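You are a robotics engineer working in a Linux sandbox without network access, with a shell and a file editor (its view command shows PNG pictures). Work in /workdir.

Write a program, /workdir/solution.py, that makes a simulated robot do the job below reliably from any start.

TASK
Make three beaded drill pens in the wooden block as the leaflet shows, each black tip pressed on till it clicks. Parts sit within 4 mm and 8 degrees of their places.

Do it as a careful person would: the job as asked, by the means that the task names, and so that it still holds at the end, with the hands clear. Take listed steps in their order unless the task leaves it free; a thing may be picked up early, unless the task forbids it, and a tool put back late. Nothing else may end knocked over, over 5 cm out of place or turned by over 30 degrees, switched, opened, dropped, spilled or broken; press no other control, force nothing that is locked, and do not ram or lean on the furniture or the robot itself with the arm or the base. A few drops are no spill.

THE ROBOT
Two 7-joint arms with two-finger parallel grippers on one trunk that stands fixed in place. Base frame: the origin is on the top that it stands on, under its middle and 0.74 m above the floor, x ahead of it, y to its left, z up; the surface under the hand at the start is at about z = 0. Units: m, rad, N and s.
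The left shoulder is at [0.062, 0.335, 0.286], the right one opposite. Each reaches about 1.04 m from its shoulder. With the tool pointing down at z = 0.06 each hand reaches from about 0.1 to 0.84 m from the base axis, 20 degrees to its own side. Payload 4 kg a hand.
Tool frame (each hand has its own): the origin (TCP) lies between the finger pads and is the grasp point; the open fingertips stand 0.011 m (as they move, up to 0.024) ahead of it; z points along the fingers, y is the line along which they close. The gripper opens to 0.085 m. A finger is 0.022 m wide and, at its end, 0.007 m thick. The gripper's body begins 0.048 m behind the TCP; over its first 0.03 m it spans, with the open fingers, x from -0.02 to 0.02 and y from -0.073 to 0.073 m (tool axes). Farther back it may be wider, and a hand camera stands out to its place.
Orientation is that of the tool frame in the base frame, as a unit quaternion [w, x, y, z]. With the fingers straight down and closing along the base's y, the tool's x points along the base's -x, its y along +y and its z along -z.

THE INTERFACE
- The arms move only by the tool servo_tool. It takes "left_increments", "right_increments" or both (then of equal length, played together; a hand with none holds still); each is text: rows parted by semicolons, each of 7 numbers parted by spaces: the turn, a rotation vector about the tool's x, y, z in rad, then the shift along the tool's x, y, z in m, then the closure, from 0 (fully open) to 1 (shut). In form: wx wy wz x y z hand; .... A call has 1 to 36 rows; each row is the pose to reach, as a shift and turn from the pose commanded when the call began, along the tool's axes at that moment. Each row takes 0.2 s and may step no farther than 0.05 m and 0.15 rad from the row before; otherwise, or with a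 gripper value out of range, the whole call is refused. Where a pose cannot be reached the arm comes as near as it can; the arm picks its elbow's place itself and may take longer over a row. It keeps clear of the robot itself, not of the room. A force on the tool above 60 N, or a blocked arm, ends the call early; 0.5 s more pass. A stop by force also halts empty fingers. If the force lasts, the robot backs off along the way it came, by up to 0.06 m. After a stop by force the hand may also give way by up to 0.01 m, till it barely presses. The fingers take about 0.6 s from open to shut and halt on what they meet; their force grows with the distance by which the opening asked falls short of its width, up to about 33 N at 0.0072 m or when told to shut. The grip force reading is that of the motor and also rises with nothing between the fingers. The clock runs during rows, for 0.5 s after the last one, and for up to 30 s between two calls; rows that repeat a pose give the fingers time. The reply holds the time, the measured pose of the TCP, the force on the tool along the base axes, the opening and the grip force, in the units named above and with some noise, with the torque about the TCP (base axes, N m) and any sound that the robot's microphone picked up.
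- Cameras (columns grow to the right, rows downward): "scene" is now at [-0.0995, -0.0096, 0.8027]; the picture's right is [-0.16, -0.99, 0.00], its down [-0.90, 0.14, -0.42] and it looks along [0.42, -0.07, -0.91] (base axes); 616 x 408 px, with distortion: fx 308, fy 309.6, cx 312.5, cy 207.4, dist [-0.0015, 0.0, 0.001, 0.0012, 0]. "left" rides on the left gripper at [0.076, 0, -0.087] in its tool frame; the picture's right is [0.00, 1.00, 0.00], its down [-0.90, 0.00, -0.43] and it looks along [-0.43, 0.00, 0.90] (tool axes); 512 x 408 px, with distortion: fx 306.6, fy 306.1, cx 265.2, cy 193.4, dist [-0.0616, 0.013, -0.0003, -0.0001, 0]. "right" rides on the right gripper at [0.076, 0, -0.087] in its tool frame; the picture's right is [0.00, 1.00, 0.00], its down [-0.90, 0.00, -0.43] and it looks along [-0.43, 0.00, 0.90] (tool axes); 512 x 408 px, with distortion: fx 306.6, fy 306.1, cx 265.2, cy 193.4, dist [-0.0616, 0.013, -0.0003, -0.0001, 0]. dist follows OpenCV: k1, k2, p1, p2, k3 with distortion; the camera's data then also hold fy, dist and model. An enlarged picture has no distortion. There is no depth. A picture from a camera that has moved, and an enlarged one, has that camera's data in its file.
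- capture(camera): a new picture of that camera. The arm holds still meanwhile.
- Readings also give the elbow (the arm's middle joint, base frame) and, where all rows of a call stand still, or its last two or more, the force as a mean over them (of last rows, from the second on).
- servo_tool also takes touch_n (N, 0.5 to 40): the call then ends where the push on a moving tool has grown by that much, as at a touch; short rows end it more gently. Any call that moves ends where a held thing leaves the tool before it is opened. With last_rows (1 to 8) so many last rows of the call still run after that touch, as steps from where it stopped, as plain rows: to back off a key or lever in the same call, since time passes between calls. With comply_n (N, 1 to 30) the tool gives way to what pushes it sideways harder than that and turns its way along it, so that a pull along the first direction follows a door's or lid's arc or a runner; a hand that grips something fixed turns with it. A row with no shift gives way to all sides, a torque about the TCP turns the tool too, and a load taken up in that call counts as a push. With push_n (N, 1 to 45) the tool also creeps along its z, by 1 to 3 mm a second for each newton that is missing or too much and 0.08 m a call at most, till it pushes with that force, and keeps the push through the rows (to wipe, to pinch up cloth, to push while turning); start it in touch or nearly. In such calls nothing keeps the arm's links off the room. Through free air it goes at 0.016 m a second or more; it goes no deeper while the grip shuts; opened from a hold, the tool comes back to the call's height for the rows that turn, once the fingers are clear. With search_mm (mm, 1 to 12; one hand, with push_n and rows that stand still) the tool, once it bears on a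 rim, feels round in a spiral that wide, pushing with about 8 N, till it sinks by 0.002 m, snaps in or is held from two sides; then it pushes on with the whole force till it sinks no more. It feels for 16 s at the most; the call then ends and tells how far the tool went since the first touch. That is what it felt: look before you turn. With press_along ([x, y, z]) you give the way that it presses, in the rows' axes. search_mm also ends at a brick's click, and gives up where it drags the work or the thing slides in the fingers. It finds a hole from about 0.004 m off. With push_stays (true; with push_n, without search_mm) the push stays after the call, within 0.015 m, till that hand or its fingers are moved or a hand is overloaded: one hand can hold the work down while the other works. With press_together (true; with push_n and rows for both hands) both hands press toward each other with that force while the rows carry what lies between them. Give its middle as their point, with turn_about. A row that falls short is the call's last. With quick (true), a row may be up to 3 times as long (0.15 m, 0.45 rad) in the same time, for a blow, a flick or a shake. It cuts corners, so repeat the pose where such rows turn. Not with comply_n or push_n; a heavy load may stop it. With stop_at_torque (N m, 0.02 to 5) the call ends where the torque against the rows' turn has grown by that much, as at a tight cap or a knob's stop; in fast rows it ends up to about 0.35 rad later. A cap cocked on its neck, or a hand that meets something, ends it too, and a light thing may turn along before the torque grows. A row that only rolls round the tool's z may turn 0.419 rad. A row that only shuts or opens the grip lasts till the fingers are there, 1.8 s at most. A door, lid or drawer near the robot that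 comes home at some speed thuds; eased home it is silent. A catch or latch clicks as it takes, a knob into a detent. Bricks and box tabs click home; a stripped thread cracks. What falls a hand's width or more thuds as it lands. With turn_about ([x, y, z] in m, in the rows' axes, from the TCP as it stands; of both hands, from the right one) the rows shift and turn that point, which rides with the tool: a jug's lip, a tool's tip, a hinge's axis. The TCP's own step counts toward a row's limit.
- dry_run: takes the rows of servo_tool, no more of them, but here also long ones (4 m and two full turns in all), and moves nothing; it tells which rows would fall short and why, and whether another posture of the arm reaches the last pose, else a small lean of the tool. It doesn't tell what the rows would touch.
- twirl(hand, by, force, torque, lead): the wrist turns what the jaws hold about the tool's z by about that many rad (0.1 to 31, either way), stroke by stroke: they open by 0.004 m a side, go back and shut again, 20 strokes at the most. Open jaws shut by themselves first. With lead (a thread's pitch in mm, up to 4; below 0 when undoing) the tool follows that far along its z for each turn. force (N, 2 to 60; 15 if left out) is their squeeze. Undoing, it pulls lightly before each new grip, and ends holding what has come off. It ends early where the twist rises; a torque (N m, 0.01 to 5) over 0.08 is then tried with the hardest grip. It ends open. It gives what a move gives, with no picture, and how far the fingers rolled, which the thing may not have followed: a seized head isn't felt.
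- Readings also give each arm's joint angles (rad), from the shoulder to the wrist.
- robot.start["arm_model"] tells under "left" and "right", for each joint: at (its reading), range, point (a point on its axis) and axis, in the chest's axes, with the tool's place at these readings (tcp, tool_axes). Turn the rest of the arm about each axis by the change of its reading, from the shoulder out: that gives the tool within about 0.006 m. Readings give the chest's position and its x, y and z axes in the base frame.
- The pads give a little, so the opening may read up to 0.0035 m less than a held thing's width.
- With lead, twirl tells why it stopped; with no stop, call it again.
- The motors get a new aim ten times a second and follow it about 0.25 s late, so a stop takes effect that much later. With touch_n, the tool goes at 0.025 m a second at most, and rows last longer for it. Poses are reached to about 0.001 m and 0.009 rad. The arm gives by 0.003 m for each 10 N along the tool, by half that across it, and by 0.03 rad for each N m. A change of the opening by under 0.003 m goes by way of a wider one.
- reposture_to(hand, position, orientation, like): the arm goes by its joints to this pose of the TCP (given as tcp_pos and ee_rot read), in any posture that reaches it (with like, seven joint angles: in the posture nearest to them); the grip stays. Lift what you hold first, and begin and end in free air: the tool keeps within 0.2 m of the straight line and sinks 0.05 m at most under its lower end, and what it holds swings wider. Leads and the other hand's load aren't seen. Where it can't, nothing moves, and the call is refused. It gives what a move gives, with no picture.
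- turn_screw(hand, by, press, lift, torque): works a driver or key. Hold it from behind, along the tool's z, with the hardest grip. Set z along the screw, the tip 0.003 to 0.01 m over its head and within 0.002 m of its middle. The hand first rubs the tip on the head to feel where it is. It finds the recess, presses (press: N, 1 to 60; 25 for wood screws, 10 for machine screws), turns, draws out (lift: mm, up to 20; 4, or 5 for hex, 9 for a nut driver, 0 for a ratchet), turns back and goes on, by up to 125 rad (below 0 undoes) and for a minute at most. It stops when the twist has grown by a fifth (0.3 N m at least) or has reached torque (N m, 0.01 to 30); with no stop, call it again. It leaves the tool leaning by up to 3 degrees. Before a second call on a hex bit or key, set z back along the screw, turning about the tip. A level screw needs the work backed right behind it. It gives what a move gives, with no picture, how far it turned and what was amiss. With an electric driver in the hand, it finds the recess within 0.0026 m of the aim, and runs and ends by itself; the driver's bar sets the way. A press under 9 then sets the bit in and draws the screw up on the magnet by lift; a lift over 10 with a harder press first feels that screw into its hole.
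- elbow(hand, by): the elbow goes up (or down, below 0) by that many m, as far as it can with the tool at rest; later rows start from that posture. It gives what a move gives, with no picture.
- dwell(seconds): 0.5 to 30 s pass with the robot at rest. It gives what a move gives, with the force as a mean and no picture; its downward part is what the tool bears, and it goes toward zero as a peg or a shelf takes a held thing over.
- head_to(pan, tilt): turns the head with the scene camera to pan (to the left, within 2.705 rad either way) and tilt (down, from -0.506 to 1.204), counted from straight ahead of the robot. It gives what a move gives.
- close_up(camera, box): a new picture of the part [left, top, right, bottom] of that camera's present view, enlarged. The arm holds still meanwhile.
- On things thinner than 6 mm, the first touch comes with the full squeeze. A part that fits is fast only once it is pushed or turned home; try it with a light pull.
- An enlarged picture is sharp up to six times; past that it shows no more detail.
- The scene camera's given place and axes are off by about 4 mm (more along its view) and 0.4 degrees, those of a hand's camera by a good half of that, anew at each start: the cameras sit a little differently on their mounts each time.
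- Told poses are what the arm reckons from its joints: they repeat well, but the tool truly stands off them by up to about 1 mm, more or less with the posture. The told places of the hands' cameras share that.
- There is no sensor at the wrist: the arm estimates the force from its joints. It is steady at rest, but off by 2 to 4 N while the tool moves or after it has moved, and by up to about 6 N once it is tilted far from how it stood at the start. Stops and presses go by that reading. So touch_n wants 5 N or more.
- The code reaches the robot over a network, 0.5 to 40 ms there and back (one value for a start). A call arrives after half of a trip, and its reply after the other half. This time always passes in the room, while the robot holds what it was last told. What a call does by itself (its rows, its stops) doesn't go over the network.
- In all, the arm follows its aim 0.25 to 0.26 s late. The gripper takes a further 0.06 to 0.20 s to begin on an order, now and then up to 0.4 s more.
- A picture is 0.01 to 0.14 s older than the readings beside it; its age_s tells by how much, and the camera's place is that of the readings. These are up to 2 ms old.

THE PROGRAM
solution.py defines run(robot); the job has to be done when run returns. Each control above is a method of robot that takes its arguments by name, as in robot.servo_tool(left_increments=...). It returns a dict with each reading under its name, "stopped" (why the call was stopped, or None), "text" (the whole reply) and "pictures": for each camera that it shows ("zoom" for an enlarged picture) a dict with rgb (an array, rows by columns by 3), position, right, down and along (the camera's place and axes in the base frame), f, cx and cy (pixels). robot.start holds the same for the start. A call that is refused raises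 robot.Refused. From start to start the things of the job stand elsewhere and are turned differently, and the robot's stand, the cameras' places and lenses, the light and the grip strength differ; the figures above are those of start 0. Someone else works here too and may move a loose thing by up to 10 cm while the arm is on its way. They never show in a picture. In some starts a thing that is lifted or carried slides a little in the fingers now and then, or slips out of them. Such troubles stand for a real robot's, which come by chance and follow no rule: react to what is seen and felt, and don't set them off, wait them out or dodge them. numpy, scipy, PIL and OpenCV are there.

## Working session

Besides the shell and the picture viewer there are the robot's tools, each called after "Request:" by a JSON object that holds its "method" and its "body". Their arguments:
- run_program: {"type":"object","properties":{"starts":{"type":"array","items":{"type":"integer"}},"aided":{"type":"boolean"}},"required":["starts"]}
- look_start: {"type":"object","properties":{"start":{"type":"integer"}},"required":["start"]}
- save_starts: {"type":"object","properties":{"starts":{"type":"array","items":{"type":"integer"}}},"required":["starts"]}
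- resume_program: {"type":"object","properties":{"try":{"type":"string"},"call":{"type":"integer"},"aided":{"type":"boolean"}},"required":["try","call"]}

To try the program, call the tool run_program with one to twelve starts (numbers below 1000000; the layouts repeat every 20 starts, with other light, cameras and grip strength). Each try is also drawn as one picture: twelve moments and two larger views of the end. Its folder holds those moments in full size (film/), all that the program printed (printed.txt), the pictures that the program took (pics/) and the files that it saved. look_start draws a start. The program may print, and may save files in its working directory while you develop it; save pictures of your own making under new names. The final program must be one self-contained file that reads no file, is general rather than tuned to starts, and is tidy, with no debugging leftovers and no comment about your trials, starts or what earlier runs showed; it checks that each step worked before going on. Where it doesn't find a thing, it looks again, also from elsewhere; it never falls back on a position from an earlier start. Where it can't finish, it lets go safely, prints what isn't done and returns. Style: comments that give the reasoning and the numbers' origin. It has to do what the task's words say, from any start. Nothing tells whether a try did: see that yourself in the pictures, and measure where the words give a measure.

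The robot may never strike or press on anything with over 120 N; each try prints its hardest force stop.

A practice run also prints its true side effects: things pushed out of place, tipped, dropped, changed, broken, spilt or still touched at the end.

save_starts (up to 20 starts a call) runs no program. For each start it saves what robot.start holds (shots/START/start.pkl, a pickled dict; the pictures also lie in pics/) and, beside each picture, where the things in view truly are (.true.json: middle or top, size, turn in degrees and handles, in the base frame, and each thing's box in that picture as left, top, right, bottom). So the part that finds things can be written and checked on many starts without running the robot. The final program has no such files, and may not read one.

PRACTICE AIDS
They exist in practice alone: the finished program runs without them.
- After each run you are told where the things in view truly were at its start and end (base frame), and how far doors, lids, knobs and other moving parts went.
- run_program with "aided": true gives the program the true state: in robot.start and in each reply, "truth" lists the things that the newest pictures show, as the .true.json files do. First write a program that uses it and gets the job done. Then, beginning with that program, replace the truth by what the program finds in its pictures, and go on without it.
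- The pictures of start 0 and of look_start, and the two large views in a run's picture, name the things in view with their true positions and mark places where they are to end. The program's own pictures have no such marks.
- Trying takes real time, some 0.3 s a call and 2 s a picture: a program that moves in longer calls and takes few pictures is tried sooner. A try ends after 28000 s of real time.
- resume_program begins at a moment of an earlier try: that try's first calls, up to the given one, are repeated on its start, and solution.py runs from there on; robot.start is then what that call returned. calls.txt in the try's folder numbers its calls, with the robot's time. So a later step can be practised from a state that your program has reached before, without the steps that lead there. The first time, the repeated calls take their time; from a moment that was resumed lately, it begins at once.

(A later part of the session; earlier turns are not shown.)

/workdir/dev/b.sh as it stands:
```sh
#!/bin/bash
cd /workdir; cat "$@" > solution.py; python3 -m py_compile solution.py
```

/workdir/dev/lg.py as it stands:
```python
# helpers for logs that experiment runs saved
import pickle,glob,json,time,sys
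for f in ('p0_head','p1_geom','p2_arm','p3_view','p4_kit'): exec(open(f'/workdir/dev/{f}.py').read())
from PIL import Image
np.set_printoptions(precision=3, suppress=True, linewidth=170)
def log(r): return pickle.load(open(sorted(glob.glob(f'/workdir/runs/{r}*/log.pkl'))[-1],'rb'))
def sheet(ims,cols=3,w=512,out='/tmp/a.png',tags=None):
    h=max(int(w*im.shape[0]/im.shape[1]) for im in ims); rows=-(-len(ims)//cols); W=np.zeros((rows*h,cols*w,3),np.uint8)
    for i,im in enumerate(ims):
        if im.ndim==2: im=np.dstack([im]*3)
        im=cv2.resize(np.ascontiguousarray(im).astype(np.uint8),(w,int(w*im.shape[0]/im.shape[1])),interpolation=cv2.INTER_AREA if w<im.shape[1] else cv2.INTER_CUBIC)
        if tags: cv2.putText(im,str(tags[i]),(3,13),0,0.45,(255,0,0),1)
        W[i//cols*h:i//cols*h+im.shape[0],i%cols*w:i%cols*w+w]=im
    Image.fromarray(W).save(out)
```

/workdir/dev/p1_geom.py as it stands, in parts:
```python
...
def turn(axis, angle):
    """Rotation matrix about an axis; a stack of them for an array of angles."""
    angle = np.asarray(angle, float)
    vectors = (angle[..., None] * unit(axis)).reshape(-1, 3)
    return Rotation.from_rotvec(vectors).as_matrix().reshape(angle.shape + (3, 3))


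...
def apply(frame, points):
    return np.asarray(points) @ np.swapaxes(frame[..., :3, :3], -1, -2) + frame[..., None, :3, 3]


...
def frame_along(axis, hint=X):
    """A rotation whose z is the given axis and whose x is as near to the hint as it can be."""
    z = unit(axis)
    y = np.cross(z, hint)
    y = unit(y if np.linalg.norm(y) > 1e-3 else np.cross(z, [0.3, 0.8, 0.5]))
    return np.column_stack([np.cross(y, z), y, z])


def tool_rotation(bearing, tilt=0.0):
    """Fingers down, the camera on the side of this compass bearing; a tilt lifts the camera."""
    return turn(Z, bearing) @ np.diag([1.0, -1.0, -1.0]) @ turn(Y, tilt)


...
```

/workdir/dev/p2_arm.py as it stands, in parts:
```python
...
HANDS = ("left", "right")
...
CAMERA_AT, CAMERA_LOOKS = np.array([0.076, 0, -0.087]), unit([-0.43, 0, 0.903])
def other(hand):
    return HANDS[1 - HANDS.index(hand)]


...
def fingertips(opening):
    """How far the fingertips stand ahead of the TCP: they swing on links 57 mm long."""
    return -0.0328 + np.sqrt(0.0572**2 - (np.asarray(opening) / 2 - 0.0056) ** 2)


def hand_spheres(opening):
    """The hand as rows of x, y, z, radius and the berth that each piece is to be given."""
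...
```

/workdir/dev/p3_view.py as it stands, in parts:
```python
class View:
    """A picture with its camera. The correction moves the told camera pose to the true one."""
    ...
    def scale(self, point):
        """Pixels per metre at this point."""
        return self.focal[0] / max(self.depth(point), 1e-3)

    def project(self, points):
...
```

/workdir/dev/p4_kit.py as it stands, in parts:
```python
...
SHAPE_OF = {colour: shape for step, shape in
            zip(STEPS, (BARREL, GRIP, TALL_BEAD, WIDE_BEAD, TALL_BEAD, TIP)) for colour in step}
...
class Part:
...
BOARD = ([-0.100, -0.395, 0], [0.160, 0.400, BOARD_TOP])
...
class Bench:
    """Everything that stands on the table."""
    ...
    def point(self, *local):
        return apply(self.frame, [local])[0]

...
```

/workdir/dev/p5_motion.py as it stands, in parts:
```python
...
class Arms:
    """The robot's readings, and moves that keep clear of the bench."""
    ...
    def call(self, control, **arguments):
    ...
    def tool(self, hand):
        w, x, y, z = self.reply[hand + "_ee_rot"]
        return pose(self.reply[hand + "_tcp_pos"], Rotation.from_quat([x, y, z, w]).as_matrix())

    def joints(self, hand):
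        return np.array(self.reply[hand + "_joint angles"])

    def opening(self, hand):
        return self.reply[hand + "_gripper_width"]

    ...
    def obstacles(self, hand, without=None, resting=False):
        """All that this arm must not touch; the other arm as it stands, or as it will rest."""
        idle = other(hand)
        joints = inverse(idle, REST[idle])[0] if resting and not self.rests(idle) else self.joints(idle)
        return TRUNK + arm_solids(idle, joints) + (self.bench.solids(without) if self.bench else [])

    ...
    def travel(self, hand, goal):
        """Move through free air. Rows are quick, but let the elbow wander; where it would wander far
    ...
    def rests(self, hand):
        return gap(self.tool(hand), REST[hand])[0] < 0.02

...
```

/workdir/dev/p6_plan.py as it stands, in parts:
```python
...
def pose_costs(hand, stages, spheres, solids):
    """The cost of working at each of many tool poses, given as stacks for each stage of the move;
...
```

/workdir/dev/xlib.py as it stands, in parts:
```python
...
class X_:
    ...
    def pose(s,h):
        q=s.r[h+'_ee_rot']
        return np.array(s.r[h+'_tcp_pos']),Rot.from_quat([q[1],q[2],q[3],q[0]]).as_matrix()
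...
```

View /tmp/a.png

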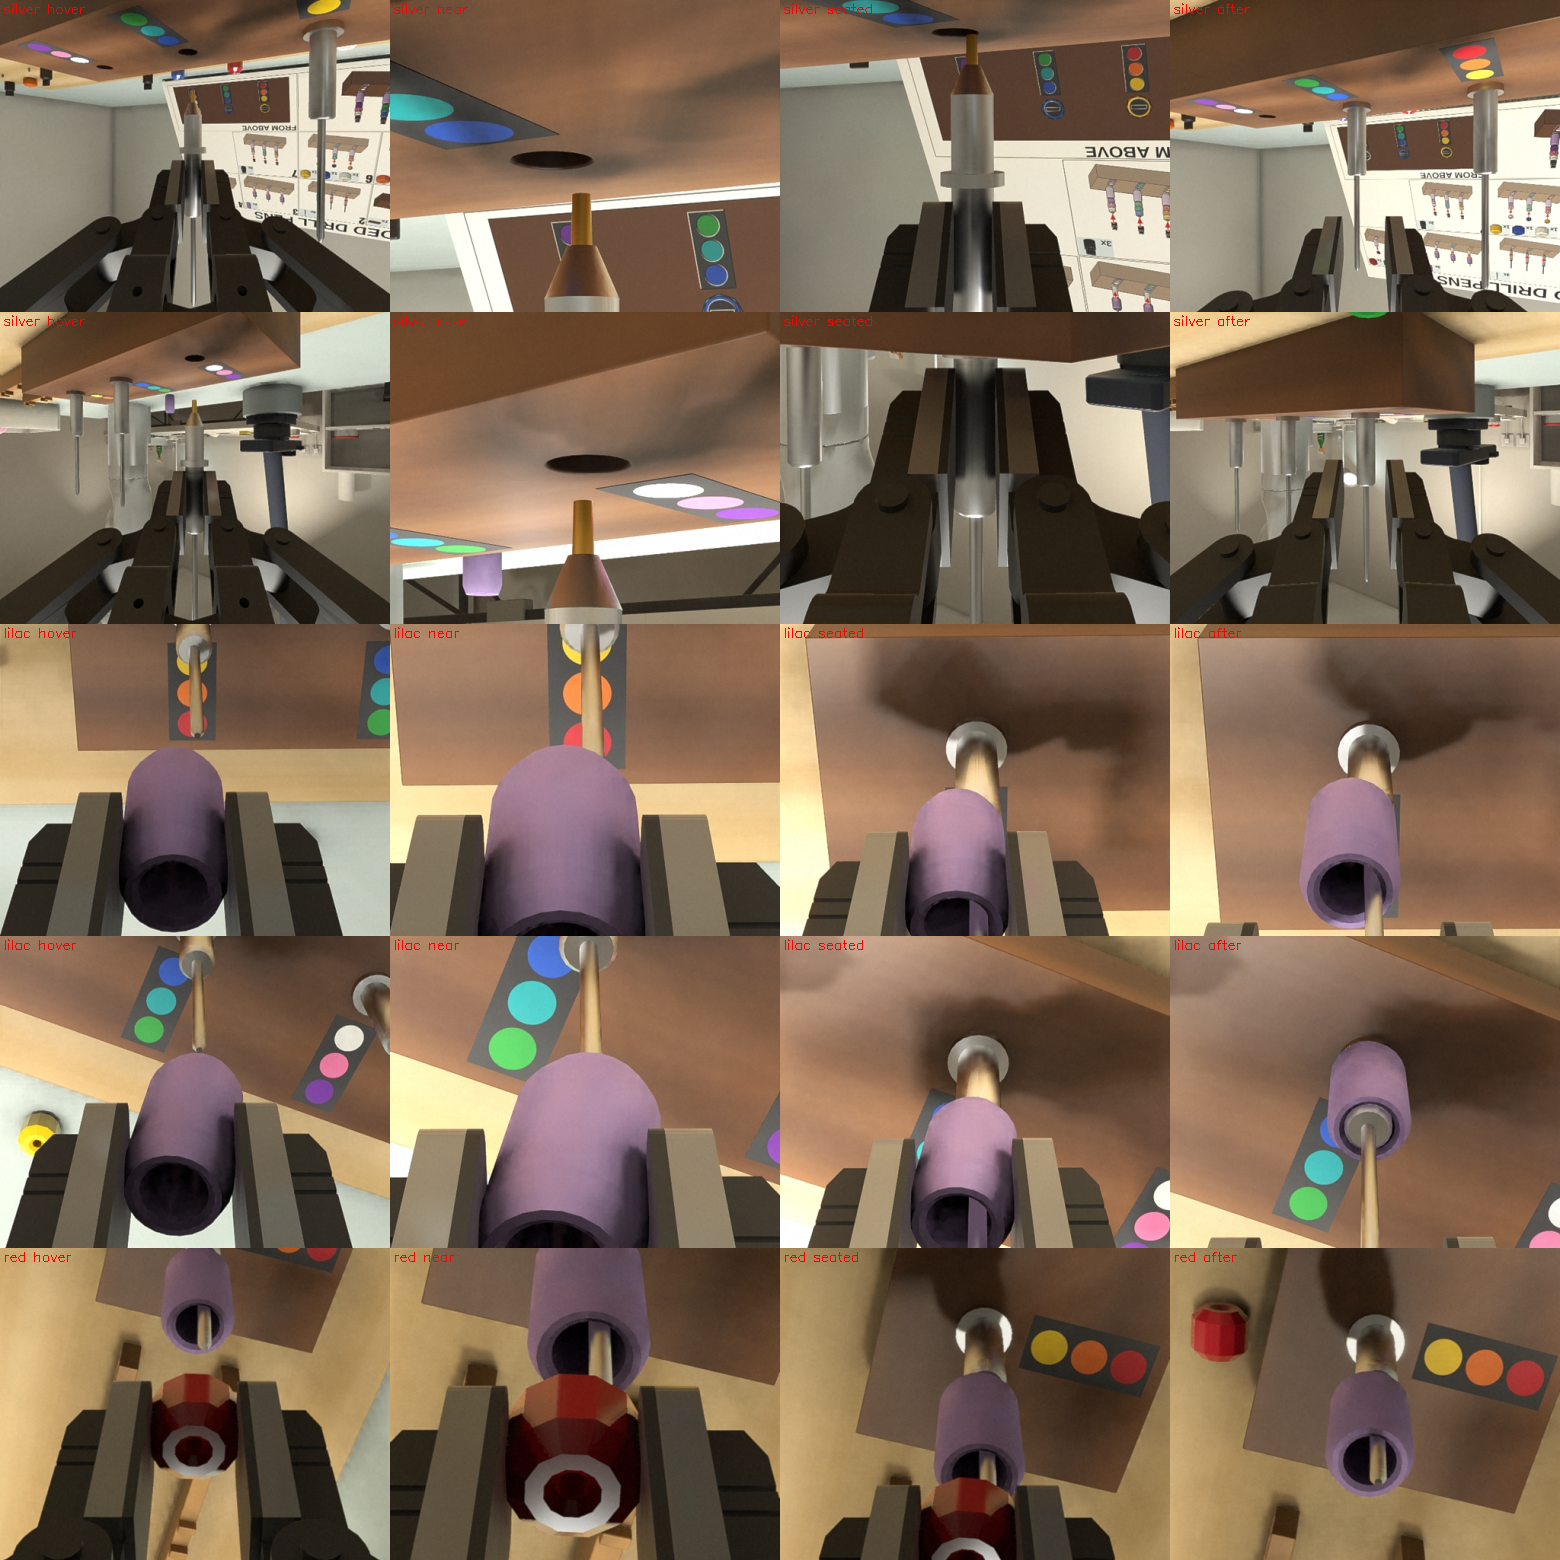

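```bash
cd /workdir && cut -c1-150 runs/010_start0/printed.txt | sed -n '14,23p'; grep -n "" runs/010_start0/calls.txt | sed -n '28,42p' | cut -c1-200;  python3 - <<'E'
exec(open('/workdir/dev/lg.py').read())
L=log('010'); L=[e for e in L if 'pre' in e['tag']]
sheet([e['zoom']['rgb'] for e in L[:8]],4,390,tags=[e['tag'] for e in L])
E
```

```text
   truth [([0.286, 0.275, 0.034], 90.0, 90, [0.025, 0.042]), ([0.286, 0.215, 0.034], 90.0, 90, [0.025, 0.042]), ([0.315, 0.06, 0.078], 36.0, 0, [0.017
silver 1 right tilt 25 plan 0.7 t 35.6
   standoff t 44.2 p [269.1 214.7  92.2] F [ 0.7 -0.4 -0.7] T [0.15, -0.04, -0.03] w 0.0201 0.1 None []
   truth [([0.286, 0.275, 0.034], 90.0, 90, [0.025, 0.042]), ([0.286, 0.215, 0.034], 90.0, 90, [0.025, 0.042]), ([0.315, 0.06, 0.078], 36.0, 0, [0.017
   at t 45.6 p [290.  214.7  51.4] F [ 1.6 -0.6  0.6] T [0.21, 0.26, 0.09] w 0.0201 0.7 None []
   shut t 46.6 p [289.7 215.4  51.6] F [1.2 0.1 0.4] T [0.17, 0.14, -0.2] w 0.0189 32.8 None []
   lift t 47.7 p [290.1 214.9  92.3] F [ 1.8 -1.6 -2.4] T [0.45, 0.02, -0.07] w 0.01 32.7 None []
   hover t 55.5 p [299.6   2.9 125.9] F [ 3.4 -0.8 -3.7] T [0.3, -0.5, -0.21] w 0.01 32.8 None []
   truth [([0.285, 0.27, 0.034], 90.0, 90, [0.025, 0.043]), ([0.319, -0.008, 0.13], -113.0, 1, [0.069, 0.19]), ([0.314, 0.056, 0.078], 36.0, 0, [0.017
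   near t 56.7 p [299.6   3.3 109.8] F [ 3.2 -2.1 -5.2] T [0.29, -0.75, -0.08] w 0.01 32.5 None []
28:28 35.7 s capture
29:29 35.7 s close_up
30:30 43.5 s servo_tool
31:31 44.2 s servo_tool
32:32 44.3 s capture
33:33 44.3 s close_up
34:34 45.6 s servo_tool
35:35 46.6 s servo_tool
36:36 47.7 s servo_tool
37:37 54.8 s servo_tool
38:38 55.5 s servo_tool
39:39 55.6 s capture
40:40 55.6 s close_up
41:41 56.7 s servo_tool
42:42 56.8 s capture
```

View /tmp/a.png

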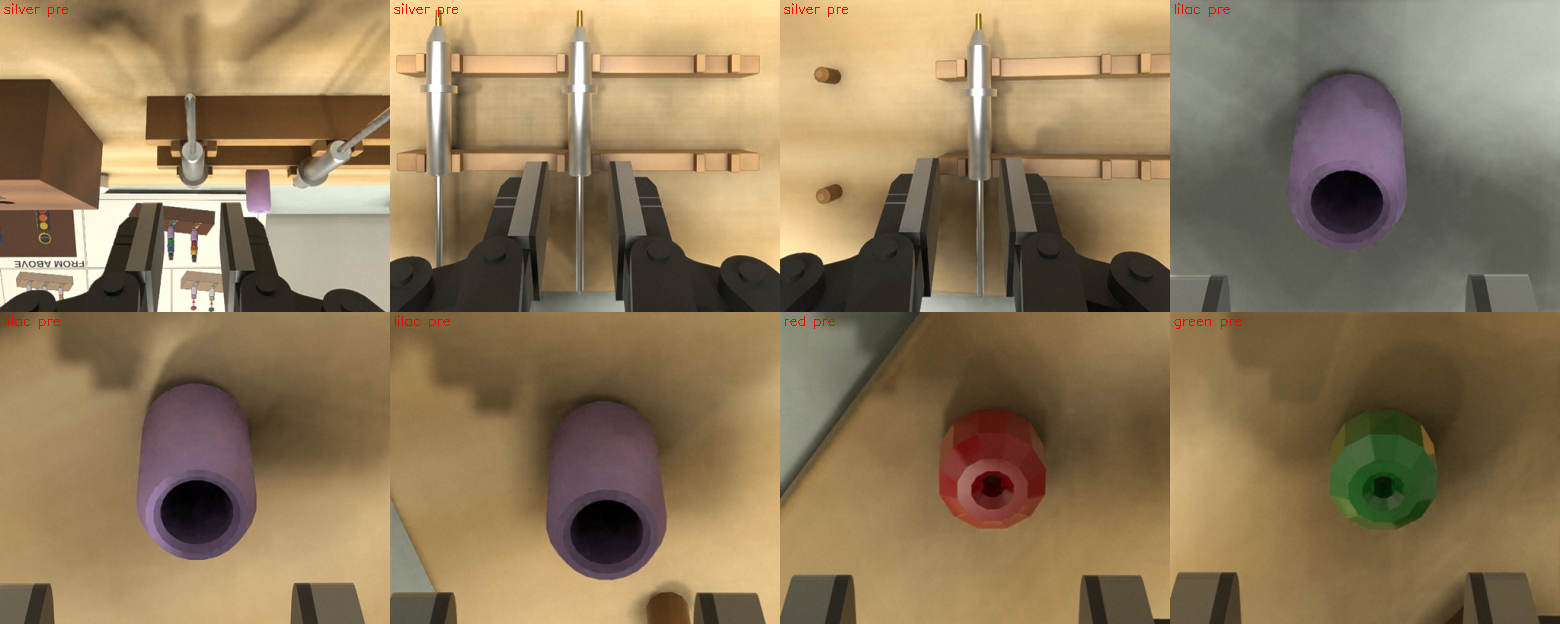

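```bash
cd /workdir
cat > dev/e6.py <<'E'

import time, pickle
LOG=[]
def zoom(a,h,v,P,size,tag,**k):
    u=v.project(P); half=max(v.scale(P)*size/2,v.size[1]/12)
    hw=half*v.size[0]/v.size[1]
    u=np.clip(u,[hw,half],v.size-[hw,half])
    r=a.call('close_up',camera=h,box=[int(u[0]-hw),int(u[1]-half),int(u[0]+hw),int(u[1]+half)])
    note(a,h,r,'zoom',tag,P=P,**k)
TRUTH=[]
def note(a,h,r,key,tag,**k):
    for t in r['truth']:
        if not any(np.linalg.norm(np.subtract(t['centre'],q['centre']))<0.004 for q in TRUTH): TRUTH.append(t)
    LOG.append(dict(tag=tag,hand=h,tool=a.tool(h) if h!='scene' else None,pic=r['pictures'][key],opening=a.opening(h) if h!='scene' else 0,truth=r['truth'],joints={g:a.joints(g) for g in HANDS},**k))
def cap(a,h,tag,**k):
    r=a.call('capture',camera=h); note(a,h,r,h,tag,**k); return View(r['pictures'][h])
def goto(a,P,rng,dist=0.175):
    b,t=(g.ravel() for g in np.meshgrid(np.radians(np.arange(0,360,15)),[0,0.25,-0.25,0.45]))
    R=tool_rotation(b,t); G=pose(P-R@(CAMERA_AT+dist*CAMERA_LOOKS),R); opts=[]
    for h in HANDS:
        c,j=pose_costs(h,[G],hand_spheres(0.03),a.obstacles(h,resting=True))
        c=c+2*abs(t)+0.4*abs(j-a.joints(h)).max(-1)+0.7*a.rests(h)+0.6*rng.random(len(c))
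        opts+=[(x,h,g) for x,g in zip(c,G) if np.isfinite(x)]
    for _,h,g in sorted(opts,key=lambda o:o[0])[:4]:
        try:
            a.rest(other(h)); a.asked[h]=0.03; a.travel(h,g); return h
        except Trouble as e: print(e)
def run(robot):
    a=Arms(robot); t0=time.time(); rng=np.random.default_rng(int(robot.start['pictures']['scene']['rgb'].sum()))
    T=robot.start['truth']; b=[t for t in T if 'silver' in t['name']][0]['centre']; F=pose([b[0]+0.029,b[1]-0.280,0])
    a.bench=B=Bench(F,F@pose([0.2,0.05,0],turn(Y,0.6)),[])
    try:
        for h in HANDS: a.rest(h)
        v=cap(a,'scene','scene wide')
        u=v.project(apply(F,[[x,y,0] for x in (-0.3,0.24) for y in (-0.53,0.46)]))
        lo,hi=np.maximum(u.min(0),0),np.minimum(u.max(0),v.size); w=v.size/4.5
        for y in np.linspace(lo[1],hi[1]-w[1],int(np.ceil((hi[1]-lo[1])/w[1]*1.05))):
            for x in np.linspace(lo[0],hi[0]-w[0],int(np.ceil((hi[0]-lo[0])/w[0]*1.05))):
                note(a,'scene',a.call('close_up',camera='scene',box=[int(x),int(y),int(x+w[0]),int(y+w[1])]),'zoom','scene')
        for h in HANDS:
            v=cap(a,h,'rest wide')
            for s in (1,-1): zoom(a,h,v,apply(a.tool(h),[[0.005,s*(0.0455),fingertips(0.085)-0.012]])[0],0.048,'finger%d'%s)
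        parts=[t for t in TRUTH if t['name'].split()[0] in SHAPE_OF]
        B.loose=[Part(t['name'].split()[0],pose(t['centre'],frame_along(-X) if 'silver' in t['name'] else np.eye(3))) for t in parts]
        odd=[t for t in parts if 5<t['tilt']<175 and 'silver' not in t['name']]
        rest=[t for t in parts if t not in odd]
        pick=odd*2+[t for t in rest if 'white' in t['name']]+[t for t in rest if 'black' in t['name']][:2]+[rest[i] for i in rng.permutation(len(rest))[:3]]
        h=goto(a,B.point(-0.015,0,0.049),rng,0.2)
        if h: zoom(a,h,cap(a,h,'block wide'),B.point(-0.015,0,0.049),0.15,'block')
        for t in sorted(pick,key=lambda t:t['centre'][1]):
            P=np.array(t['centre']); h=goto(a,P,rng)
            if h: zoom(a,h,cap(a,h,'part wide',thing=t),P,0.14 if 'silver' in t['name'] else 0.05,'part',thing=t)
    finally:
        pickle.dump(LOG+[dict(tag='truth',truth=TRUTH,bench=F)],open('log.pkl','wb'))
    print('real %.0f'%(time.time()-t0))
E
dev/b.sh dev/p[0-6]*.py dev/e6.py
```

```text
(no output)
```

Request:
{"method": "run_program", "body": {"starts": [1,2,3,4,5,7,8,12,13,18], "aided": true}}

```text
start 1: the program ran to its end; ended at 33 s after 40 calls; force stops 0; side effects: none; picture: runs/011_start1/film.png
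truly, at the start (base frame, m): silver pen barrel middle [0.236, 0.225, 0.034], turned 90.0 degrees; lilac pen grip middle [0.324, 0.09, 0.026], turned 145.0 degrees; red bead middle [0.138, -0.203, 0.008], turned 95.0 degrees; orange bead middle [0.408, -0.122, 0.016], turned -56.0 degrees; yellow bead middle [0.348, -0.179, 0.017], turned -35.0 degrees; silver pen barrel middle [0.236, 0.165, 0.034], turned 90.0 degrees; lilac pen grip middle [0.396, 0.184, 0.026], turned -58.0 degrees; green bead middle [0.18, -0.013, 0.017], turned 8.0 degrees; teal bead middle [0.355, -0.005, 0.016], turned 23.0 degrees; blue bead middle [0.383, -0.339, 0.017], turned -7.0 degrees; silver pen barrel middle [0.236, 0.105, 0.034], turned 90.0 degrees; lilac pen grip middle [0.371, 0.363, 0.017], turned 164.0 degrees; purple bead middle [0.414, -0.216, 0.017], turned 63.0 degrees; pink bead middle [0.135, -0.245, 0.007], turned -2.0 degrees; white bead middle [0.183, -0.314, 0.017], turned 98.0 degrees; black placer tip middle [0.387, -0.374, 0.021], turned -70.0 degrees
truly, at the end (base frame, m): silver pen barrel middle [0.236, 0.225, 0.034], turned 90.0 degrees; lilac pen grip middle [0.324, 0.09, 0.026], turned 145.0 degrees; red bead middle [0.138, -0.203, 0.008], turned 95.0 degrees; orange bead middle [0.408, -0.122, 0.016], turned -56.0 degrees; yellow bead middle [0.348, -0.179, 0.017], turned -35.0 degrees; silver pen barrel middle [0.236, 0.165, 0.034], turned 90.0 degrees; lilac pen grip middle [0.396, 0.184, 0.026], turned -58.0 degrees; green bead middle [0.18, -0.013, 0.017], turned 8.0 degrees; teal bead middle [0.355, -0.005, 0.016], turned 23.0 degrees; blue bead middle [0.383, -0.339, 0.017], turned -7.0 degrees; silver pen barrel middle [0.236, 0.105, 0.034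], turned 90.0 degrees; lilac pen grip middle [0.371, 0.363, 0.017], turned 164.0 degrees; purple bead middle [0.414, -0.216, 0.017], turned 63.0 degrees; pink bead middle [0.135, -0.245, 0.007], turned -2.0 degrees; white bead middle [0.183, -0.314, 0.017], turned 98.0 degrees; black placer tip middle [0.387, -0.374, 0.021], turned -70.0 degrees
the left arm finds no free way
the left arm finds no free way
the left arm finds no free way
real 60

start 2: the program ran to its end; ended at 34 s after 40 calls; force stops 0; side effects: none; picture: runs/011_start2/film.png
truly, at the start (base frame, m): silver pen barrel middle [0.236, 0.425, 0.034], turned 90.0 degrees; lilac pen grip middle [0.387, 0.416, 0.026], turned -130.0 degrees; red bead middle [0.383, 0.078, 0.017], turned -165.0 degrees; orange bead middle [0.33, 0.043, 0.016], turned -107.0 degrees; yellow bead middle [0.227, -0.105, 0.017], turned -46.0 degrees; silver pen barrel middle [0.236, 0.365, 0.034], turned 90.0 degrees; lilac pen grip middle [0.368, 0.296, 0.026], turned -59.0 degrees; green bead middle [0.402, 0.027, 0.017], turned 16.0 degrees; teal bead middle [0.409, -0.215, 0.016], turned 97.0 degrees; blue bead middle [0.14, -0.118, 0.008], turned -138.0 degrees; silver pen barrel middle [0.236, 0.305, 0.034], turned 90.0 degrees; lilac pen grip middle [0.328, 0.403, 0.026], turned -90.0 degrees; purple bead middle [0.371, 0.191, 0.017], turned 50.0 degrees; pink bead middle [0.127, 0.271, 0.007], turned 111.0 degrees; white bead middle [0.15, 0.057, 0.008], turned 45.0 degrees; black placer tip middle [0.175, -0.27, 0.012], turned -36.0 degrees
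truly, at the end (base frame, m): silver pen barrel middle [0.236, 0.425, 0.034], turned 90.0 degrees; lilac pen grip middle [0.387, 0.416, 0.026], turned -130.0 degrees; red bead middle [0.383, 0.078, 0.017], turned -165.0 degrees; orange bead middle [0.33, 0.043, 0.016], turned -107.0 degrees; yellow bead middle [0.227, -0.105, 0.017], turned -46.0 degrees; silver pen barrel middle [0.236, 0.365, 0.034], turned 90.0 degrees; lilac pen grip middle [0.368, 0.296, 0.026], turned -59.0 degrees; green bead middle [0.402, 0.027, 0.017], turned 16.0 degrees; teal bead middle [0.409, -0.215, 0.016], turned 97.0 degrees; blue bead middle [0.14, -0.118, 0.008], turned -138.0 degrees; silver pen barrel middle [0.236, 0.305, 0.034], turned 90.0 degrees; lilac pen grip middle [0.328, 0.403, 0.026], turned -90.0 degrees; purple bead middle [0.371, 0.191, 0.017], turned 50.0 degrees; pink bead middle [0.127, 0.271, 0.007], turned 111.0 degrees; white bead middle [0.15, 0.057, 0.008], turned 45.0 degrees; black placer tip middle [0.175, -0.27, 0.012], turned -36.0 degrees
real 57

start 3: the program ran to its end; ended at 50 s after 50 calls; force stops 0; side effects: none; picture: runs/011_start3/film.png
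truly, at the start (base frame, m): silver pen barrel middle [0.286, 0.225, 0.034], turned 90.0 degrees; lilac pen grip middle [0.468, 0.362, 0.014], turned 131.0 degrees; red bead middle [0.467, -0.152, 0.017], turned 113.0 degrees; orange bead middle [0.46, 0.094, 0.016], turned -20.0 degrees; yellow bead middle [0.441, -0.087, 0.017], turned -157.0 degrees; silver pen barrel middle [0.286, 0.165, 0.034], turned 90.0 degrees; lilac pen grip middle [0.421, 0.054, 0.026], turned 133.0 degrees; green bead middle [0.234, -0.335, 0.017], turned 48.0 degrees; teal bead middle [0.186, -0.27, 0.007], turned -133.0 degrees; blue bead middle [0.474, -0.046, 0.017], turned 45.0 degrees; silver pen barrel middle [0.286, 0.105, 0.034], turned 90.0 degrees; lilac pen grip middle [0.463, 0.233, 0.026], turned 49.0 degrees; purple bead middle [0.203, -0.136, 0.008], turned 94.0 degrees; pink bead middle [0.354, -0.35, 0.016], turned 148.0 degrees; white bead middle [0.205, -0.201, 0.008], turned 62.0 degrees; black placer tip middle [0.437, -0.421, 0.021], turned 94.0 degrees
truly, at the end (base frame, m): silver pen barrel middle [0.286, 0.225, 0.034], turned 90.0 degrees; lilac pen grip middle [0.468, 0.362, 0.014], turned 131.0 degrees; red bead middle [0.467, -0.152, 0.017], turned 113.0 degrees; orange bead middle [0.46, 0.094, 0.016], turned -20.0 degrees; yellow bead middle [0.441, -0.087, 0.017], turned -157.0 degrees; silver pen barrel middle [0.286, 0.165, 0.034], turned 90.0 degrees; lilac pen grip middle [0.421, 0.054, 0.026], turned 133.0 degrees; green bead middle [0.234, -0.335, 0.017], turned 48.0 degrees; teal bead middle [0.186, -0.27, 0.007], turned -133.0 degrees; blue bead middle [0.474, -0.046, 0.017], turned 45.0 degrees; silver pen barrel middle [0.286, 0.105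, 0.034], turned 90.0 degrees; lilac pen grip middle [0.463, 0.233, 0.026], turned 49.0 degrees; purple bead middle [0.203, -0.136, 0.008], turned 94.0 degrees; pink bead middle [0.354, -0.35, 0.016], turned 148.0 degrees; white bead middle [0.205, -0.201, 0.008], turned 62.0 degrees; black placer tip middle [0.437, -0.421, 0.021], turned 94.0 degrees
real 78

start 4: the program ran to its end; ended at 30 s after 45 calls; force stops 0; side effects: none; picture: runs/011_start4/film.png
truly, at the start (base frame, m): silver pen barrel middle [0.286, 0.375, 0.034], turned 90.0 degrees; lilac pen grip middle [0.164, 0.249, 0.017], turned -175.0 degrees; red bead middle [0.386, -0.241, 0.017], turned -155.0 degrees; orange bead middle [0.47, 0.244, 0.016], turned -74.0 degrees; yellow bead middle [0.293, -0.244, 0.017], turned 155.0 degrees; silver pen barrel middle [0.286, 0.315, 0.034], turned 90.0 degrees; lilac pen grip middle [0.474, 0.287, 0.026], turned -52.0 degrees; green bead middle [0.448, -0.318, 0.008], turned -150.0 degrees; teal bead middle [0.354, -0.319, 0.007], turned -140.0 degrees; blue bead middle [0.461, -0.026, 0.017], turned -16.0 degrees; silver pen barrel middle [0.286, 0.255, 0.034], turned 90.0 degrees; lilac pen grip middle [0.407, 0.414, 0.026], turned -132.0 degrees; purple bead middle [0.192, -0.137, 0.008], turned 90.0 degrees; pink bead middle [0.459, -0.16, 0.016], turned 96.0 degrees; white bead middle [0.41, 0.064, 0.017], turned 96.0 degrees; black placer tip middle [0.347, -0.136, 0.021], turned -139.0 degrees
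truly, at the end (base frame, m): silver pen barrel middle [0.286, 0.375, 0.034], turned 90.0 degrees; lilac pen grip middle [0.164, 0.249, 0.017], turned -175.0 degrees; red bead middle [0.386, -0.241, 0.017], turned -155.0 degrees; orange bead middle [0.47, 0.244, 0.016], turned -74.0 degrees; yellow bead middle [0.293, -0.244, 0.017], turned 155.0 degrees; silver pen barrel middle [0.286, 0.315, 0.034], turned 90.0 degrees; lilac pen grip middle [0.474, 0.287, 0.026], turned -52.0 degrees; green bead middle [0.448, -0.318, 0.008], turned -150.0 degrees; teal bead middle [0.354, -0.319, 0.007], turned -140.0 degrees; blue bead middle [0.461, -0.026, 0.017], turned -16.0 degrees; silver pen barrel middle [0.286, 0.255, 0.034], turned 90.0 degrees; lilac pen grip middle [0.407, 0.414, 0.026], turned -132.0 degrees; purple bead middle [0.192, -0.137, 0.008], turned 90.0 degrees; pink bead middle [0.459, -0.16, 0.016], turned 96.0 degrees; white bead middle [0.41, 0.064, 0.017], turned 96.0 degrees; black placer tip middle [0.347, -0.136, 0.021], turned -139.0 degrees
real 58

start 5: the program ran to its end; ended at 28 s after 48 calls; force stops 0; side effects: none; picture: runs/011_start5/film.png
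truly, at the start (base frame, m): silver pen barrel middle [0.286, 0.275, 0.034], turned 90.0 degrees; lilac pen grip middle [0.383, 0.331, 0.026], turned 179.0 degrees; red bead middle [0.227, -0.34, 0.017], turned 167.0 degrees; orange bead middle [0.305, -0.288, 0.016], turned -171.0 degrees; yellow bead middle [0.361, -0.282, 0.017], turned 101.0 degrees; silver pen barrel middle [0.286, 0.215, 0.034], turned 90.0 degrees; lilac pen grip middle [0.384, 0.148, 0.026], turned 90.0 degrees; green bead middle [0.206, -0.028, 0.008], turned -139.0 degrees; teal bead middle [0.207, -0.234, 0.009], turned -133.0 degrees; blue bead middle [0.213, -0.42, 0.008], turned -12.0 degrees; silver pen barrel middle [0.286, 0.155, 0.034], turned 90.0 degrees; lilac pen grip middle [0.452, 0.198, 0.026], turned 118.0 degrees; purple bead middle [0.442, 0.046, 0.017], turned -168.0 degrees; pink bead middle [0.44, -0.146, 0.016], turned 138.0 degrees; white bead middle [0.471, -0.216, 0.017], turned 160.0 degrees; black placer tip middle [0.154, 0.023, 0.012], turned 143.0 degrees
truly, at the end (base frame, m): silver pen barrel middle [0.286, 0.275, 0.034], turned 90.0 degrees; lilac pen grip middle [0.383, 0.331, 0.026], turned 179.0 degrees; red bead middle [0.227, -0.34, 0.017], turned 167.0 degrees; orange bead middle [0.305, -0.288, 0.016], turned -171.0 degrees; yellow bead middle [0.361, -0.282, 0.017], turned 101.0 degrees; silver pen barrel middle [0.286, 0.215, 0.034], turned 90.0 degrees; lilac pen grip middle [0.384, 0.148, 0.026], turned 90.0 degrees; green bead middle [0.206, -0.028, 0.008], turned -139.0 degrees; teal bead middle [0.207, -0.234, 0.009], turned -133.0 degrees; blue bead middle [0.213, -0.42, 0.008], turned -12.0 degrees; silver pen barrel middle [0.286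, 0.155, 0.034], turned 90.0 degrees; lilac pen grip middle [0.452, 0.198, 0.026], turned 118.0 degrees; purple bead middle [0.442, 0.046, 0.017], turned -168.0 degrees; pink bead middle [0.44, -0.146, 0.016], turned 138.0 degrees; white bead middle [0.471, -0.216, 0.017], turned 160.0 degrees; black placer tip middle [0.154, 0.023, 0.012], turned 143.0 degrees
the left arm finds no free way
the left arm finds no free way
the left arm finds no free way
the left arm finds no free way
the left arm finds no free way
the left arm finds no free way
real 60

start 7: the program ran to its end; ended at 23 s after 33 calls; force stops 0; side effects: none; picture: runs/011_start7/film.png
truly, at the start (base frame, m): silver pen barrel middle [0.287, 0.324, 0.034], turned 90.0 degrees; lilac pen grip middle [0.205, 0.413, 0.017], turned 160.0 degrees; red bead middle [0.369, -0.35, 0.017], turned -108.0 degrees; orange bead middle [0.224, -0.132, 0.016], turned -71.0 degrees; yellow bead middle [0.177, -0.036, 0.008], turned 49.0 degrees; silver pen barrel middle [0.287, 0.264, 0.034], turned 90.0 degrees; lilac pen grip middle [0.473, 0.384, 0.026], turned 25.0 degrees; green bead middle [0.23, -0.064, 0.017], turned -5.0 degrees; teal bead middle [0.106, 0.153, 0.007], turned -10.0 degrees; blue bead middle [0.034, -0.159, 0.008], turned 17.0 degrees; silver pen barrel middle [0.287, 0.204, 0.034], turned 90.0 degrees; lilac pen grip middle [0.244, 0.36, 0.026], turned -119.0 degrees; purple bead middle [0.47, -0.047, 0.017], turned -77.0 degrees; pink bead middle [0.102, -0.081, 0.007], turned 138.0 degrees; white bead middle [0.188, -0.083, 0.008], turned -3.0 degrees; black placer tip middle [0.231, -0.026, 0.021], turned 28.0 degrees
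truly, at the end (base frame, m): silver pen barrel middle [0.287, 0.324, 0.034], turned 90.0 degrees; lilac pen grip middle [0.205, 0.413, 0.017], turned 160.0 degrees; orange bead middle [0.224, -0.132, 0.016], turned -71.0 degrees; yellow bead middle [0.177, -0.036, 0.008], turned 49.0 degrees; silver pen barrel middle [0.287, 0.264, 0.034], turned 90.0 degrees; lilac pen grip middle [0.473, 0.384, 0.026], turned 25.0 degrees; green bead middle [0.23, -0.064, 0.017], turned -5.0 degrees; teal bead middle [0.106, 0.153, 0.007], turned -10.0 degrees; blue bead middle [0.034, -0.159, 0.008], turned 17.0 degrees; silver pen barrel middle [0.287, 0.204, 0.034], turned 90.0 degrees; lilac pen grip middle [0.244, 0.36, 0.026], turned -119.0 degrees; purple bead middle [0.47, -0.047, 0.017], turned -77.0 degrees; pink bead middle [0.102, -0.081, 0.007], turned 138.0 degrees; white bead middle [0.188, -0.083, 0.008], turned -3.0 degrees; black placer tip middle [0.231, -0.026, 0.021], turned 28.0 degrees; black placer tip middle [0.191, -0.171, 0.007], turned 96.0 degrees
real 45

start 8: the program ran to its end; ended at 31 s after 45 calls; force stops 0; side effects: none; picture: runs/011_start8/film.png
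truly, at the start (base frame, m): silver pen barrel middle [0.286, 0.275, 0.034], turned 90.0 degrees; lilac pen grip middle [0.222, 0.377, 0.026], turned -143.0 degrees; red bead middle [0.47, -0.125, 0.017], turned -43.0 degrees; orange bead middle [0.218, -0.254, 0.016], turned 8.0 degrees; yellow bead middle [0.406, -0.065, 0.017], turned -10.0 degrees; silver pen barrel middle [0.286, 0.215, 0.034], turned 90.0 degrees; lilac pen grip middle [0.233, 0.339, 0.026], turned 23.0 degrees; green bead middle [0.465, -0.323, 0.017], turned 80.0 degrees; teal bead middle [0.439, -0.211, 0.016], turned 65.0 degrees; blue bead middle [0.335, -0.158, 0.017], turned 132.0 degrees; silver pen barrel middle [0.286, 0.155, 0.034], turned 90.0 degrees; lilac pen grip middle [0.495, 0.11, 0.008], turned 102.0 degrees; purple bead middle [0.364, -0.311, 0.017], turned 14.0 degrees; pink bead middle [0.15, -0.227, 0.007], turned 54.0 degrees; white bead middle [0.404, -0.005, 0.017], turned 2.0 degrees; black placer tip middle [0.216, -0.086, 0.021], turned 129.0 degrees
truly, at the end (base frame, m): silver pen barrel middle [0.286, 0.275, 0.034], turned 90.0 degrees; lilac pen grip middle [0.222, 0.377, 0.026], turned -143.0 degrees; red bead middle [0.47, -0.125, 0.017], turned -43.0 degrees; orange bead middle [0.218, -0.254, 0.016], turned 8.0 degrees; yellow bead middle [0.406, -0.065, 0.017], turned -10.0 degrees; silver pen barrel middle [0.286, 0.215, 0.034], turned 90.0 degrees; lilac pen grip middle [0.233, 0.339, 0.026], turned 23.0 degrees; green bead middle [0.465, -0.323, 0.017], turned 80.0 degrees; teal bead middle [0.439, -0.211, 0.016], turned 65.0 degrees; blue bead middle [0.335, -0.158, 0.017], turned 132.0 degrees; silver pen barrel middle [0.286, 0.155,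 0.034], turned 90.0 degrees; lilac pen grip middle [0.495, 0.11, 0.008], turned 102.0 degrees; purple bead middle [0.364, -0.311, 0.017], turned 14.0 degrees; pink bead middle [0.15, -0.227, 0.007], turned 54.0 degrees; white bead middle [0.404, -0.005, 0.017], turned 2.0 degrees; black placer tip middle [0.119, -0.041, 0.012], turned -17.0 degrees
real 60

start 12: the program ran to its end; ended at 42 s after 53 calls; force stops 0; side effects: none; picture: runs/011_start12/film.png
truly, at the start (base frame, m): silver pen barrel middle [0.286, 0.425, 0.034], turned 90.0 degrees; lilac pen grip middle [0.294, 0.455, 0.026], turned -94.0 degrees; red bead middle [0.127, 0.175, 0.008], turned 116.0 degrees; orange bead middle [0.168, 0.29, 0.007], turned 33.0 degrees; yellow bead middle [0.186, -0.1, 0.008], turned 119.0 degrees; silver pen barrel middle [0.286, 0.365, 0.034], turned 90.0 degrees; lilac pen grip middle [0.402, 0.529, 0.026], turned -11.0 degrees; green bead middle [0.423, 0.084, 0.017], turned 119.0 degrees; teal bead middle [0.2, -0.023, 0.009], turned -97.0 degrees; blue bead middle [0.391, 0.049, 0.017], turned 9.0 degrees; silver pen barrel middle [0.286, 0.305, 0.034], turned 90.0 degrees; lilac pen grip middle [0.459, 0.562, 0.014], turned -17.0 degrees; purple bead middle [0.371, -0.231, 0.017], turned -114.0 degrees; pink bead middle [0.427, -0.081, 0.016], turned -145.0 degrees; white bead middle [0.163, 0.233, 0.008], turned 165.0 degrees; black placer tip middle [0.317, -0.024, 0.021], turned -80.0 degrees
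truly, at the end (base frame, m): silver pen barrel middle [0.286, 0.425, 0.034], turned 90.0 degrees; lilac pen grip middle [0.294, 0.455, 0.026], turned -94.0 degrees; red bead middle [0.127, 0.175, 0.008], turned 116.0 degrees; orange bead middle [0.168, 0.29, 0.007], turned 33.0 degrees; yellow bead middle [0.186, -0.1, 0.008], turned 119.0 degrees; silver pen barrel middle [0.286, 0.365, 0.034], turned 90.0 degrees; lilac pen grip middle [0.402, 0.529, 0.026], turned -11.0 degrees; green bead middle [0.423, 0.084, 0.017], turned 119.0 degrees; teal bead middle [0.2, -0.023, 0.009], turned -97.0 degrees; blue bead middle [0.391, 0.049, 0.017], turned 9.0 degrees; silver pen barrel middle [0.286, 0.305, 0.034], turned 90.0 degrees; lilac pen grip middle [0.459, 0.562, 0.014], turned -17.0 degrees; purple bead middle [0.371, -0.231, 0.017], turned -114.0 degrees; pink bead middle [0.427, -0.081, 0.016], turned -145.0 degrees; white bead middle [0.121, 0.298, 0.008], turned 153.0 degrees; black placer tip middle [0.317, -0.024, 0.021], turned -80.0 degrees
real 73

start 13: the program ran to its end; ended at 31 s after 51 calls; force stops 0; side effects: none; picture: runs/011_start13/film.png
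truly, at the start (base frame, m): silver pen barrel middle [0.286, 0.375, 0.034], turned 90.0 degrees; red bead middle [0.485, 0.032, 0.008], turned 23.0 degrees; orange bead middle [0.253, -0.203, 0.016], turned 54.0 degrees; yellow bead middle [0.38, -0.119, 0.017], turned -43.0 degrees; silver pen barrel middle [0.286, 0.315, 0.034], turned 90.0 degrees; lilac pen grip middle [0.421, 0.513, 0.017], turned 121.0 degrees; green bead middle [0.424, -0.293, 0.017], turned 120.0 degrees; teal bead middle [0.447, -0.099, 0.016], turned -79.0 degrees; blue bead middle [0.175, 0.052, 0.008], turned -50.0 degrees; silver pen barrel middle [0.286, 0.255, 0.034], turned 90.0 degrees; lilac pen grip middle [0.236, 0.169, 0.026], turned 160.0 degrees; purple bead middle [0.182, -0.35, 0.008], turned 96.0 degrees; pink bead middle [0.224, 0.128, 0.016], turned -157.0 degrees; white bead middle [0.139, 0.063, 0.008], turned 106.0 degrees; black placer tip middle [0.162, -0.032, 0.012], turned 71.0 degrees; black placer tip middle [0.416, -0.041, 0.021], turned 52.0 degrees
truly, at the end (base frame, m): silver pen barrel middle [0.286, 0.375, 0.034], turned 90.0 degrees; red bead middle [0.485, 0.032, 0.008], turned 23.0 degrees; orange bead middle [0.253, -0.203, 0.016], turned 54.0 degrees; yellow bead middle [0.38, -0.119, 0.017], turned -43.0 degrees; silver pen barrel middle [0.286, 0.315, 0.034], turned 90.0 degrees; lilac pen grip middle [0.421, 0.513, 0.017], turned 121.0 degrees; green bead middle [0.424, -0.293, 0.017], turned 120.0 degrees; teal bead middle [0.447, -0.099, 0.016], turned -79.0 degrees; blue bead middle [0.175, 0.052, 0.008], turned -50.0 degrees; silver pen barrel middle [0.286, 0.255, 0.034], turned 90.0 degrees; lilac pen grip middle [0.236, 0.169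, 0.026], turned 160.0 degrees; purple bead middle [0.182, -0.35, 0.008], turned 96.0 degrees; pink bead middle [0.224, 0.128, 0.016], turned -157.0 degrees; white bead middle [0.139, 0.063, 0.008], turned 106.0 degrees; black placer tip middle [0.162, -0.032, 0.012], turned 71.0 degrees; black placer tip middle [0.416, -0.041, 0.021], turned 52.0 degrees
real 61

start 18: the program ran to its end; ended at 27 s after 37 calls; force stops 0; side effects: none; picture: runs/011_start18/film.png
truly, at the start (base frame, m): silver pen barrel middle [0.237, 0.374, 0.034], turned 90.0 degrees; lilac pen grip middle [0.329, 0.411, 0.026], turned -50.0 degrees; red bead middle [0.348, -0.281, 0.017], turned -22.0 degrees; orange bead middle [0.301, -0.138, 0.016], turned -42.0 degrees; yellow bead middle [0.252, -0.199, 0.017], turned 90.0 degrees; silver pen barrel middle [0.237, 0.314, 0.034], turned 90.0 degrees; lilac pen grip middle [0.152, 0.232, 0.017], turned 168.0 degrees; green bead middle [0.386, -0.148, 0.017], turned -118.0 degrees; teal bead middle [0.123, -0.056, 0.007], turned -128.0 degrees; blue bead middle [0.177, -0.319, 0.008], turned 87.0 degrees; silver pen barrel middle [0.237, 0.254, 0.034], turned 90.0 degrees; lilac pen grip middle [0.346, 0.349, 0.026], turned -167.0 degrees; purple bead middle [0.363, -0.026, 0.017], turned -178.0 degrees; pink bead middle [0.15, 0.139, 0.007], turned -119.0 degrees; white bead middle [0.245, -0.339, 0.008], turned 106.0 degrees; black placer tip middle [0.375, -0.379, 0.012], turned 176.0 degrees
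truly, at the end (base frame, m): silver pen barrel middle [0.237, 0.374, 0.034], turned 90.0 degrees; lilac pen grip middle [0.329, 0.411, 0.026], turned -50.0 degrees; orange bead middle [0.301, -0.138, 0.016], turned -42.0 degrees; yellow bead middle [0.252, -0.199, 0.017], turned 90.0 degrees; silver pen barrel middle [0.237, 0.314, 0.034], turned 90.0 degrees; lilac pen grip middle [0.152, 0.232, 0.017], turned 168.0 degrees; green bead middle [0.386, -0.148, 0.017], turned -118.0 degrees; teal bead middle [0.123, -0.056, 0.007], turned -128.0 degrees; blue bead middle [0.177, -0.319, 0.008], turned 87.0 degrees; silver pen barrel middle [0.237, 0.254, 0.034], turned 90.0 degrees; lilac pen grip middle [0.346, 0.349, 0.026], turned -167.0 degrees; purple bead middle [0.363, -0.026, 0.017], turned -178.0 degrees; pink bead middle [0.15, 0.139, 0.007], turned -119.0 degrees; black placer tip middle [0.169, -0.132, 0.021], turned 160.0 degrees; black placer tip middle [0.146, -0.23, 0.007], turned 91.0 degrees; beading project board middle [0.295, 0.095, 0.017], turned -90.0 degrees
the left arm finds no free way
real 52
```

```bash
cd /workdir
python3 - <<'E'
exec(open('/workdir/dev/lg.py').read())
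ims=[];tags=[]
for n in (1,2,3,4,5,7,8,12,13,18):
    L=log('011_start%d/'%n); P=[e for e in L if e['tag']=='part']
    print(n,len([e for e in L if e['tag']=='scene']),len(P),len([t for t in L[-1]['truth'] if t['name'].split()[0] in SHAPE_OF]),[t for t in L[-1]['truth'] if t['name'].split()[0] not in SHAPE_OF][:1] if n<3 else '')
    ims+=[e['pic']['rgb'] for e in P]; tags+=['%d %s %d'%(n,e['thing']['name'][:5],e['thing']['tilt']) for e in P]
sheet(ims,10,156,tags=tags)
E
```

```text
Traceback (most recent call last):
  File "<stdin>", line 4, in <module>
  File "<string>", line 6, in log
IndexError: list index out of range
```

View /tmp/a.png

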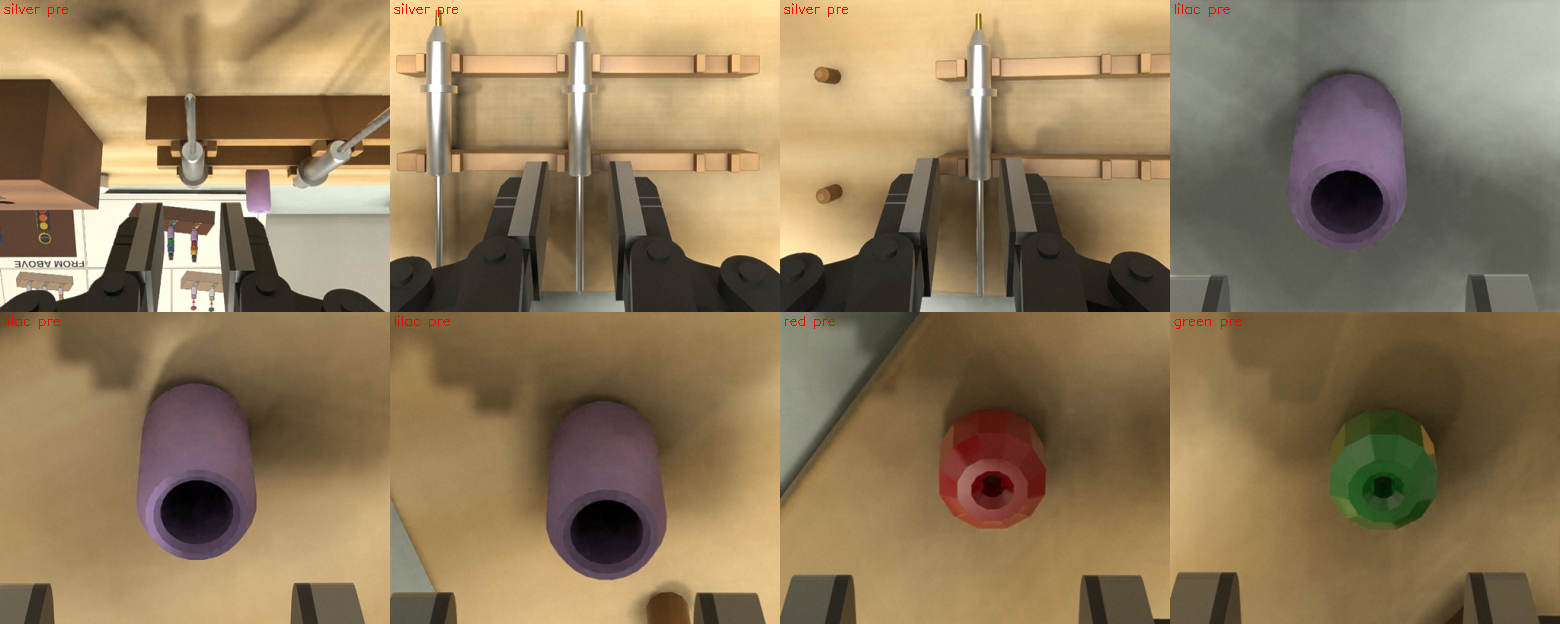

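```bash
cd /workdir && sed -i "s#def log(r): .*#def log(r): return pickle.load(open((glob.glob(f'/workdir/runs/{r}/log.pkl') or sorted(glob.glob(f'/workdir/runs/{r}*/log.pkl')))[-1],'rb'))#" dev/lg.py && python3 - <<'E'
exec(open('/workdir/dev/lg.py').read())
ims=[];tags=[]
for n in (1,2,3,4,5,7,8,12,13,18):
    L=log('011_start%d'%n); P=[e for e in L if e['tag']=='part']
    print(n,len([e for e in L if e['tag']=='scene']),len(P),len([t for t in L[-1]['truth'] if t['name'].split()[0] in SHAPE_OF]),[t for t in L[-1]['truth'] if t['name'].split()[0] not in SHAPE_OF][:4] if n<2 else '')
    ims+=[e['pic']['rgb'] for e in P]; tags+=['%d %s %d'%(n,e['thing']['name'][:5],e['thing']['tilt']) for e in P]
sheet(ims,9,174,tags=tags)
E
```

```text
1 6 7 16 []
2 12 5 16 
3 6 10 21 
4 12 7 16 
5 12 8 16 
7 6 5 16 
8 9 8 18 
12 12 9 19 
13 9 10 17 
18 9 5 16 
```

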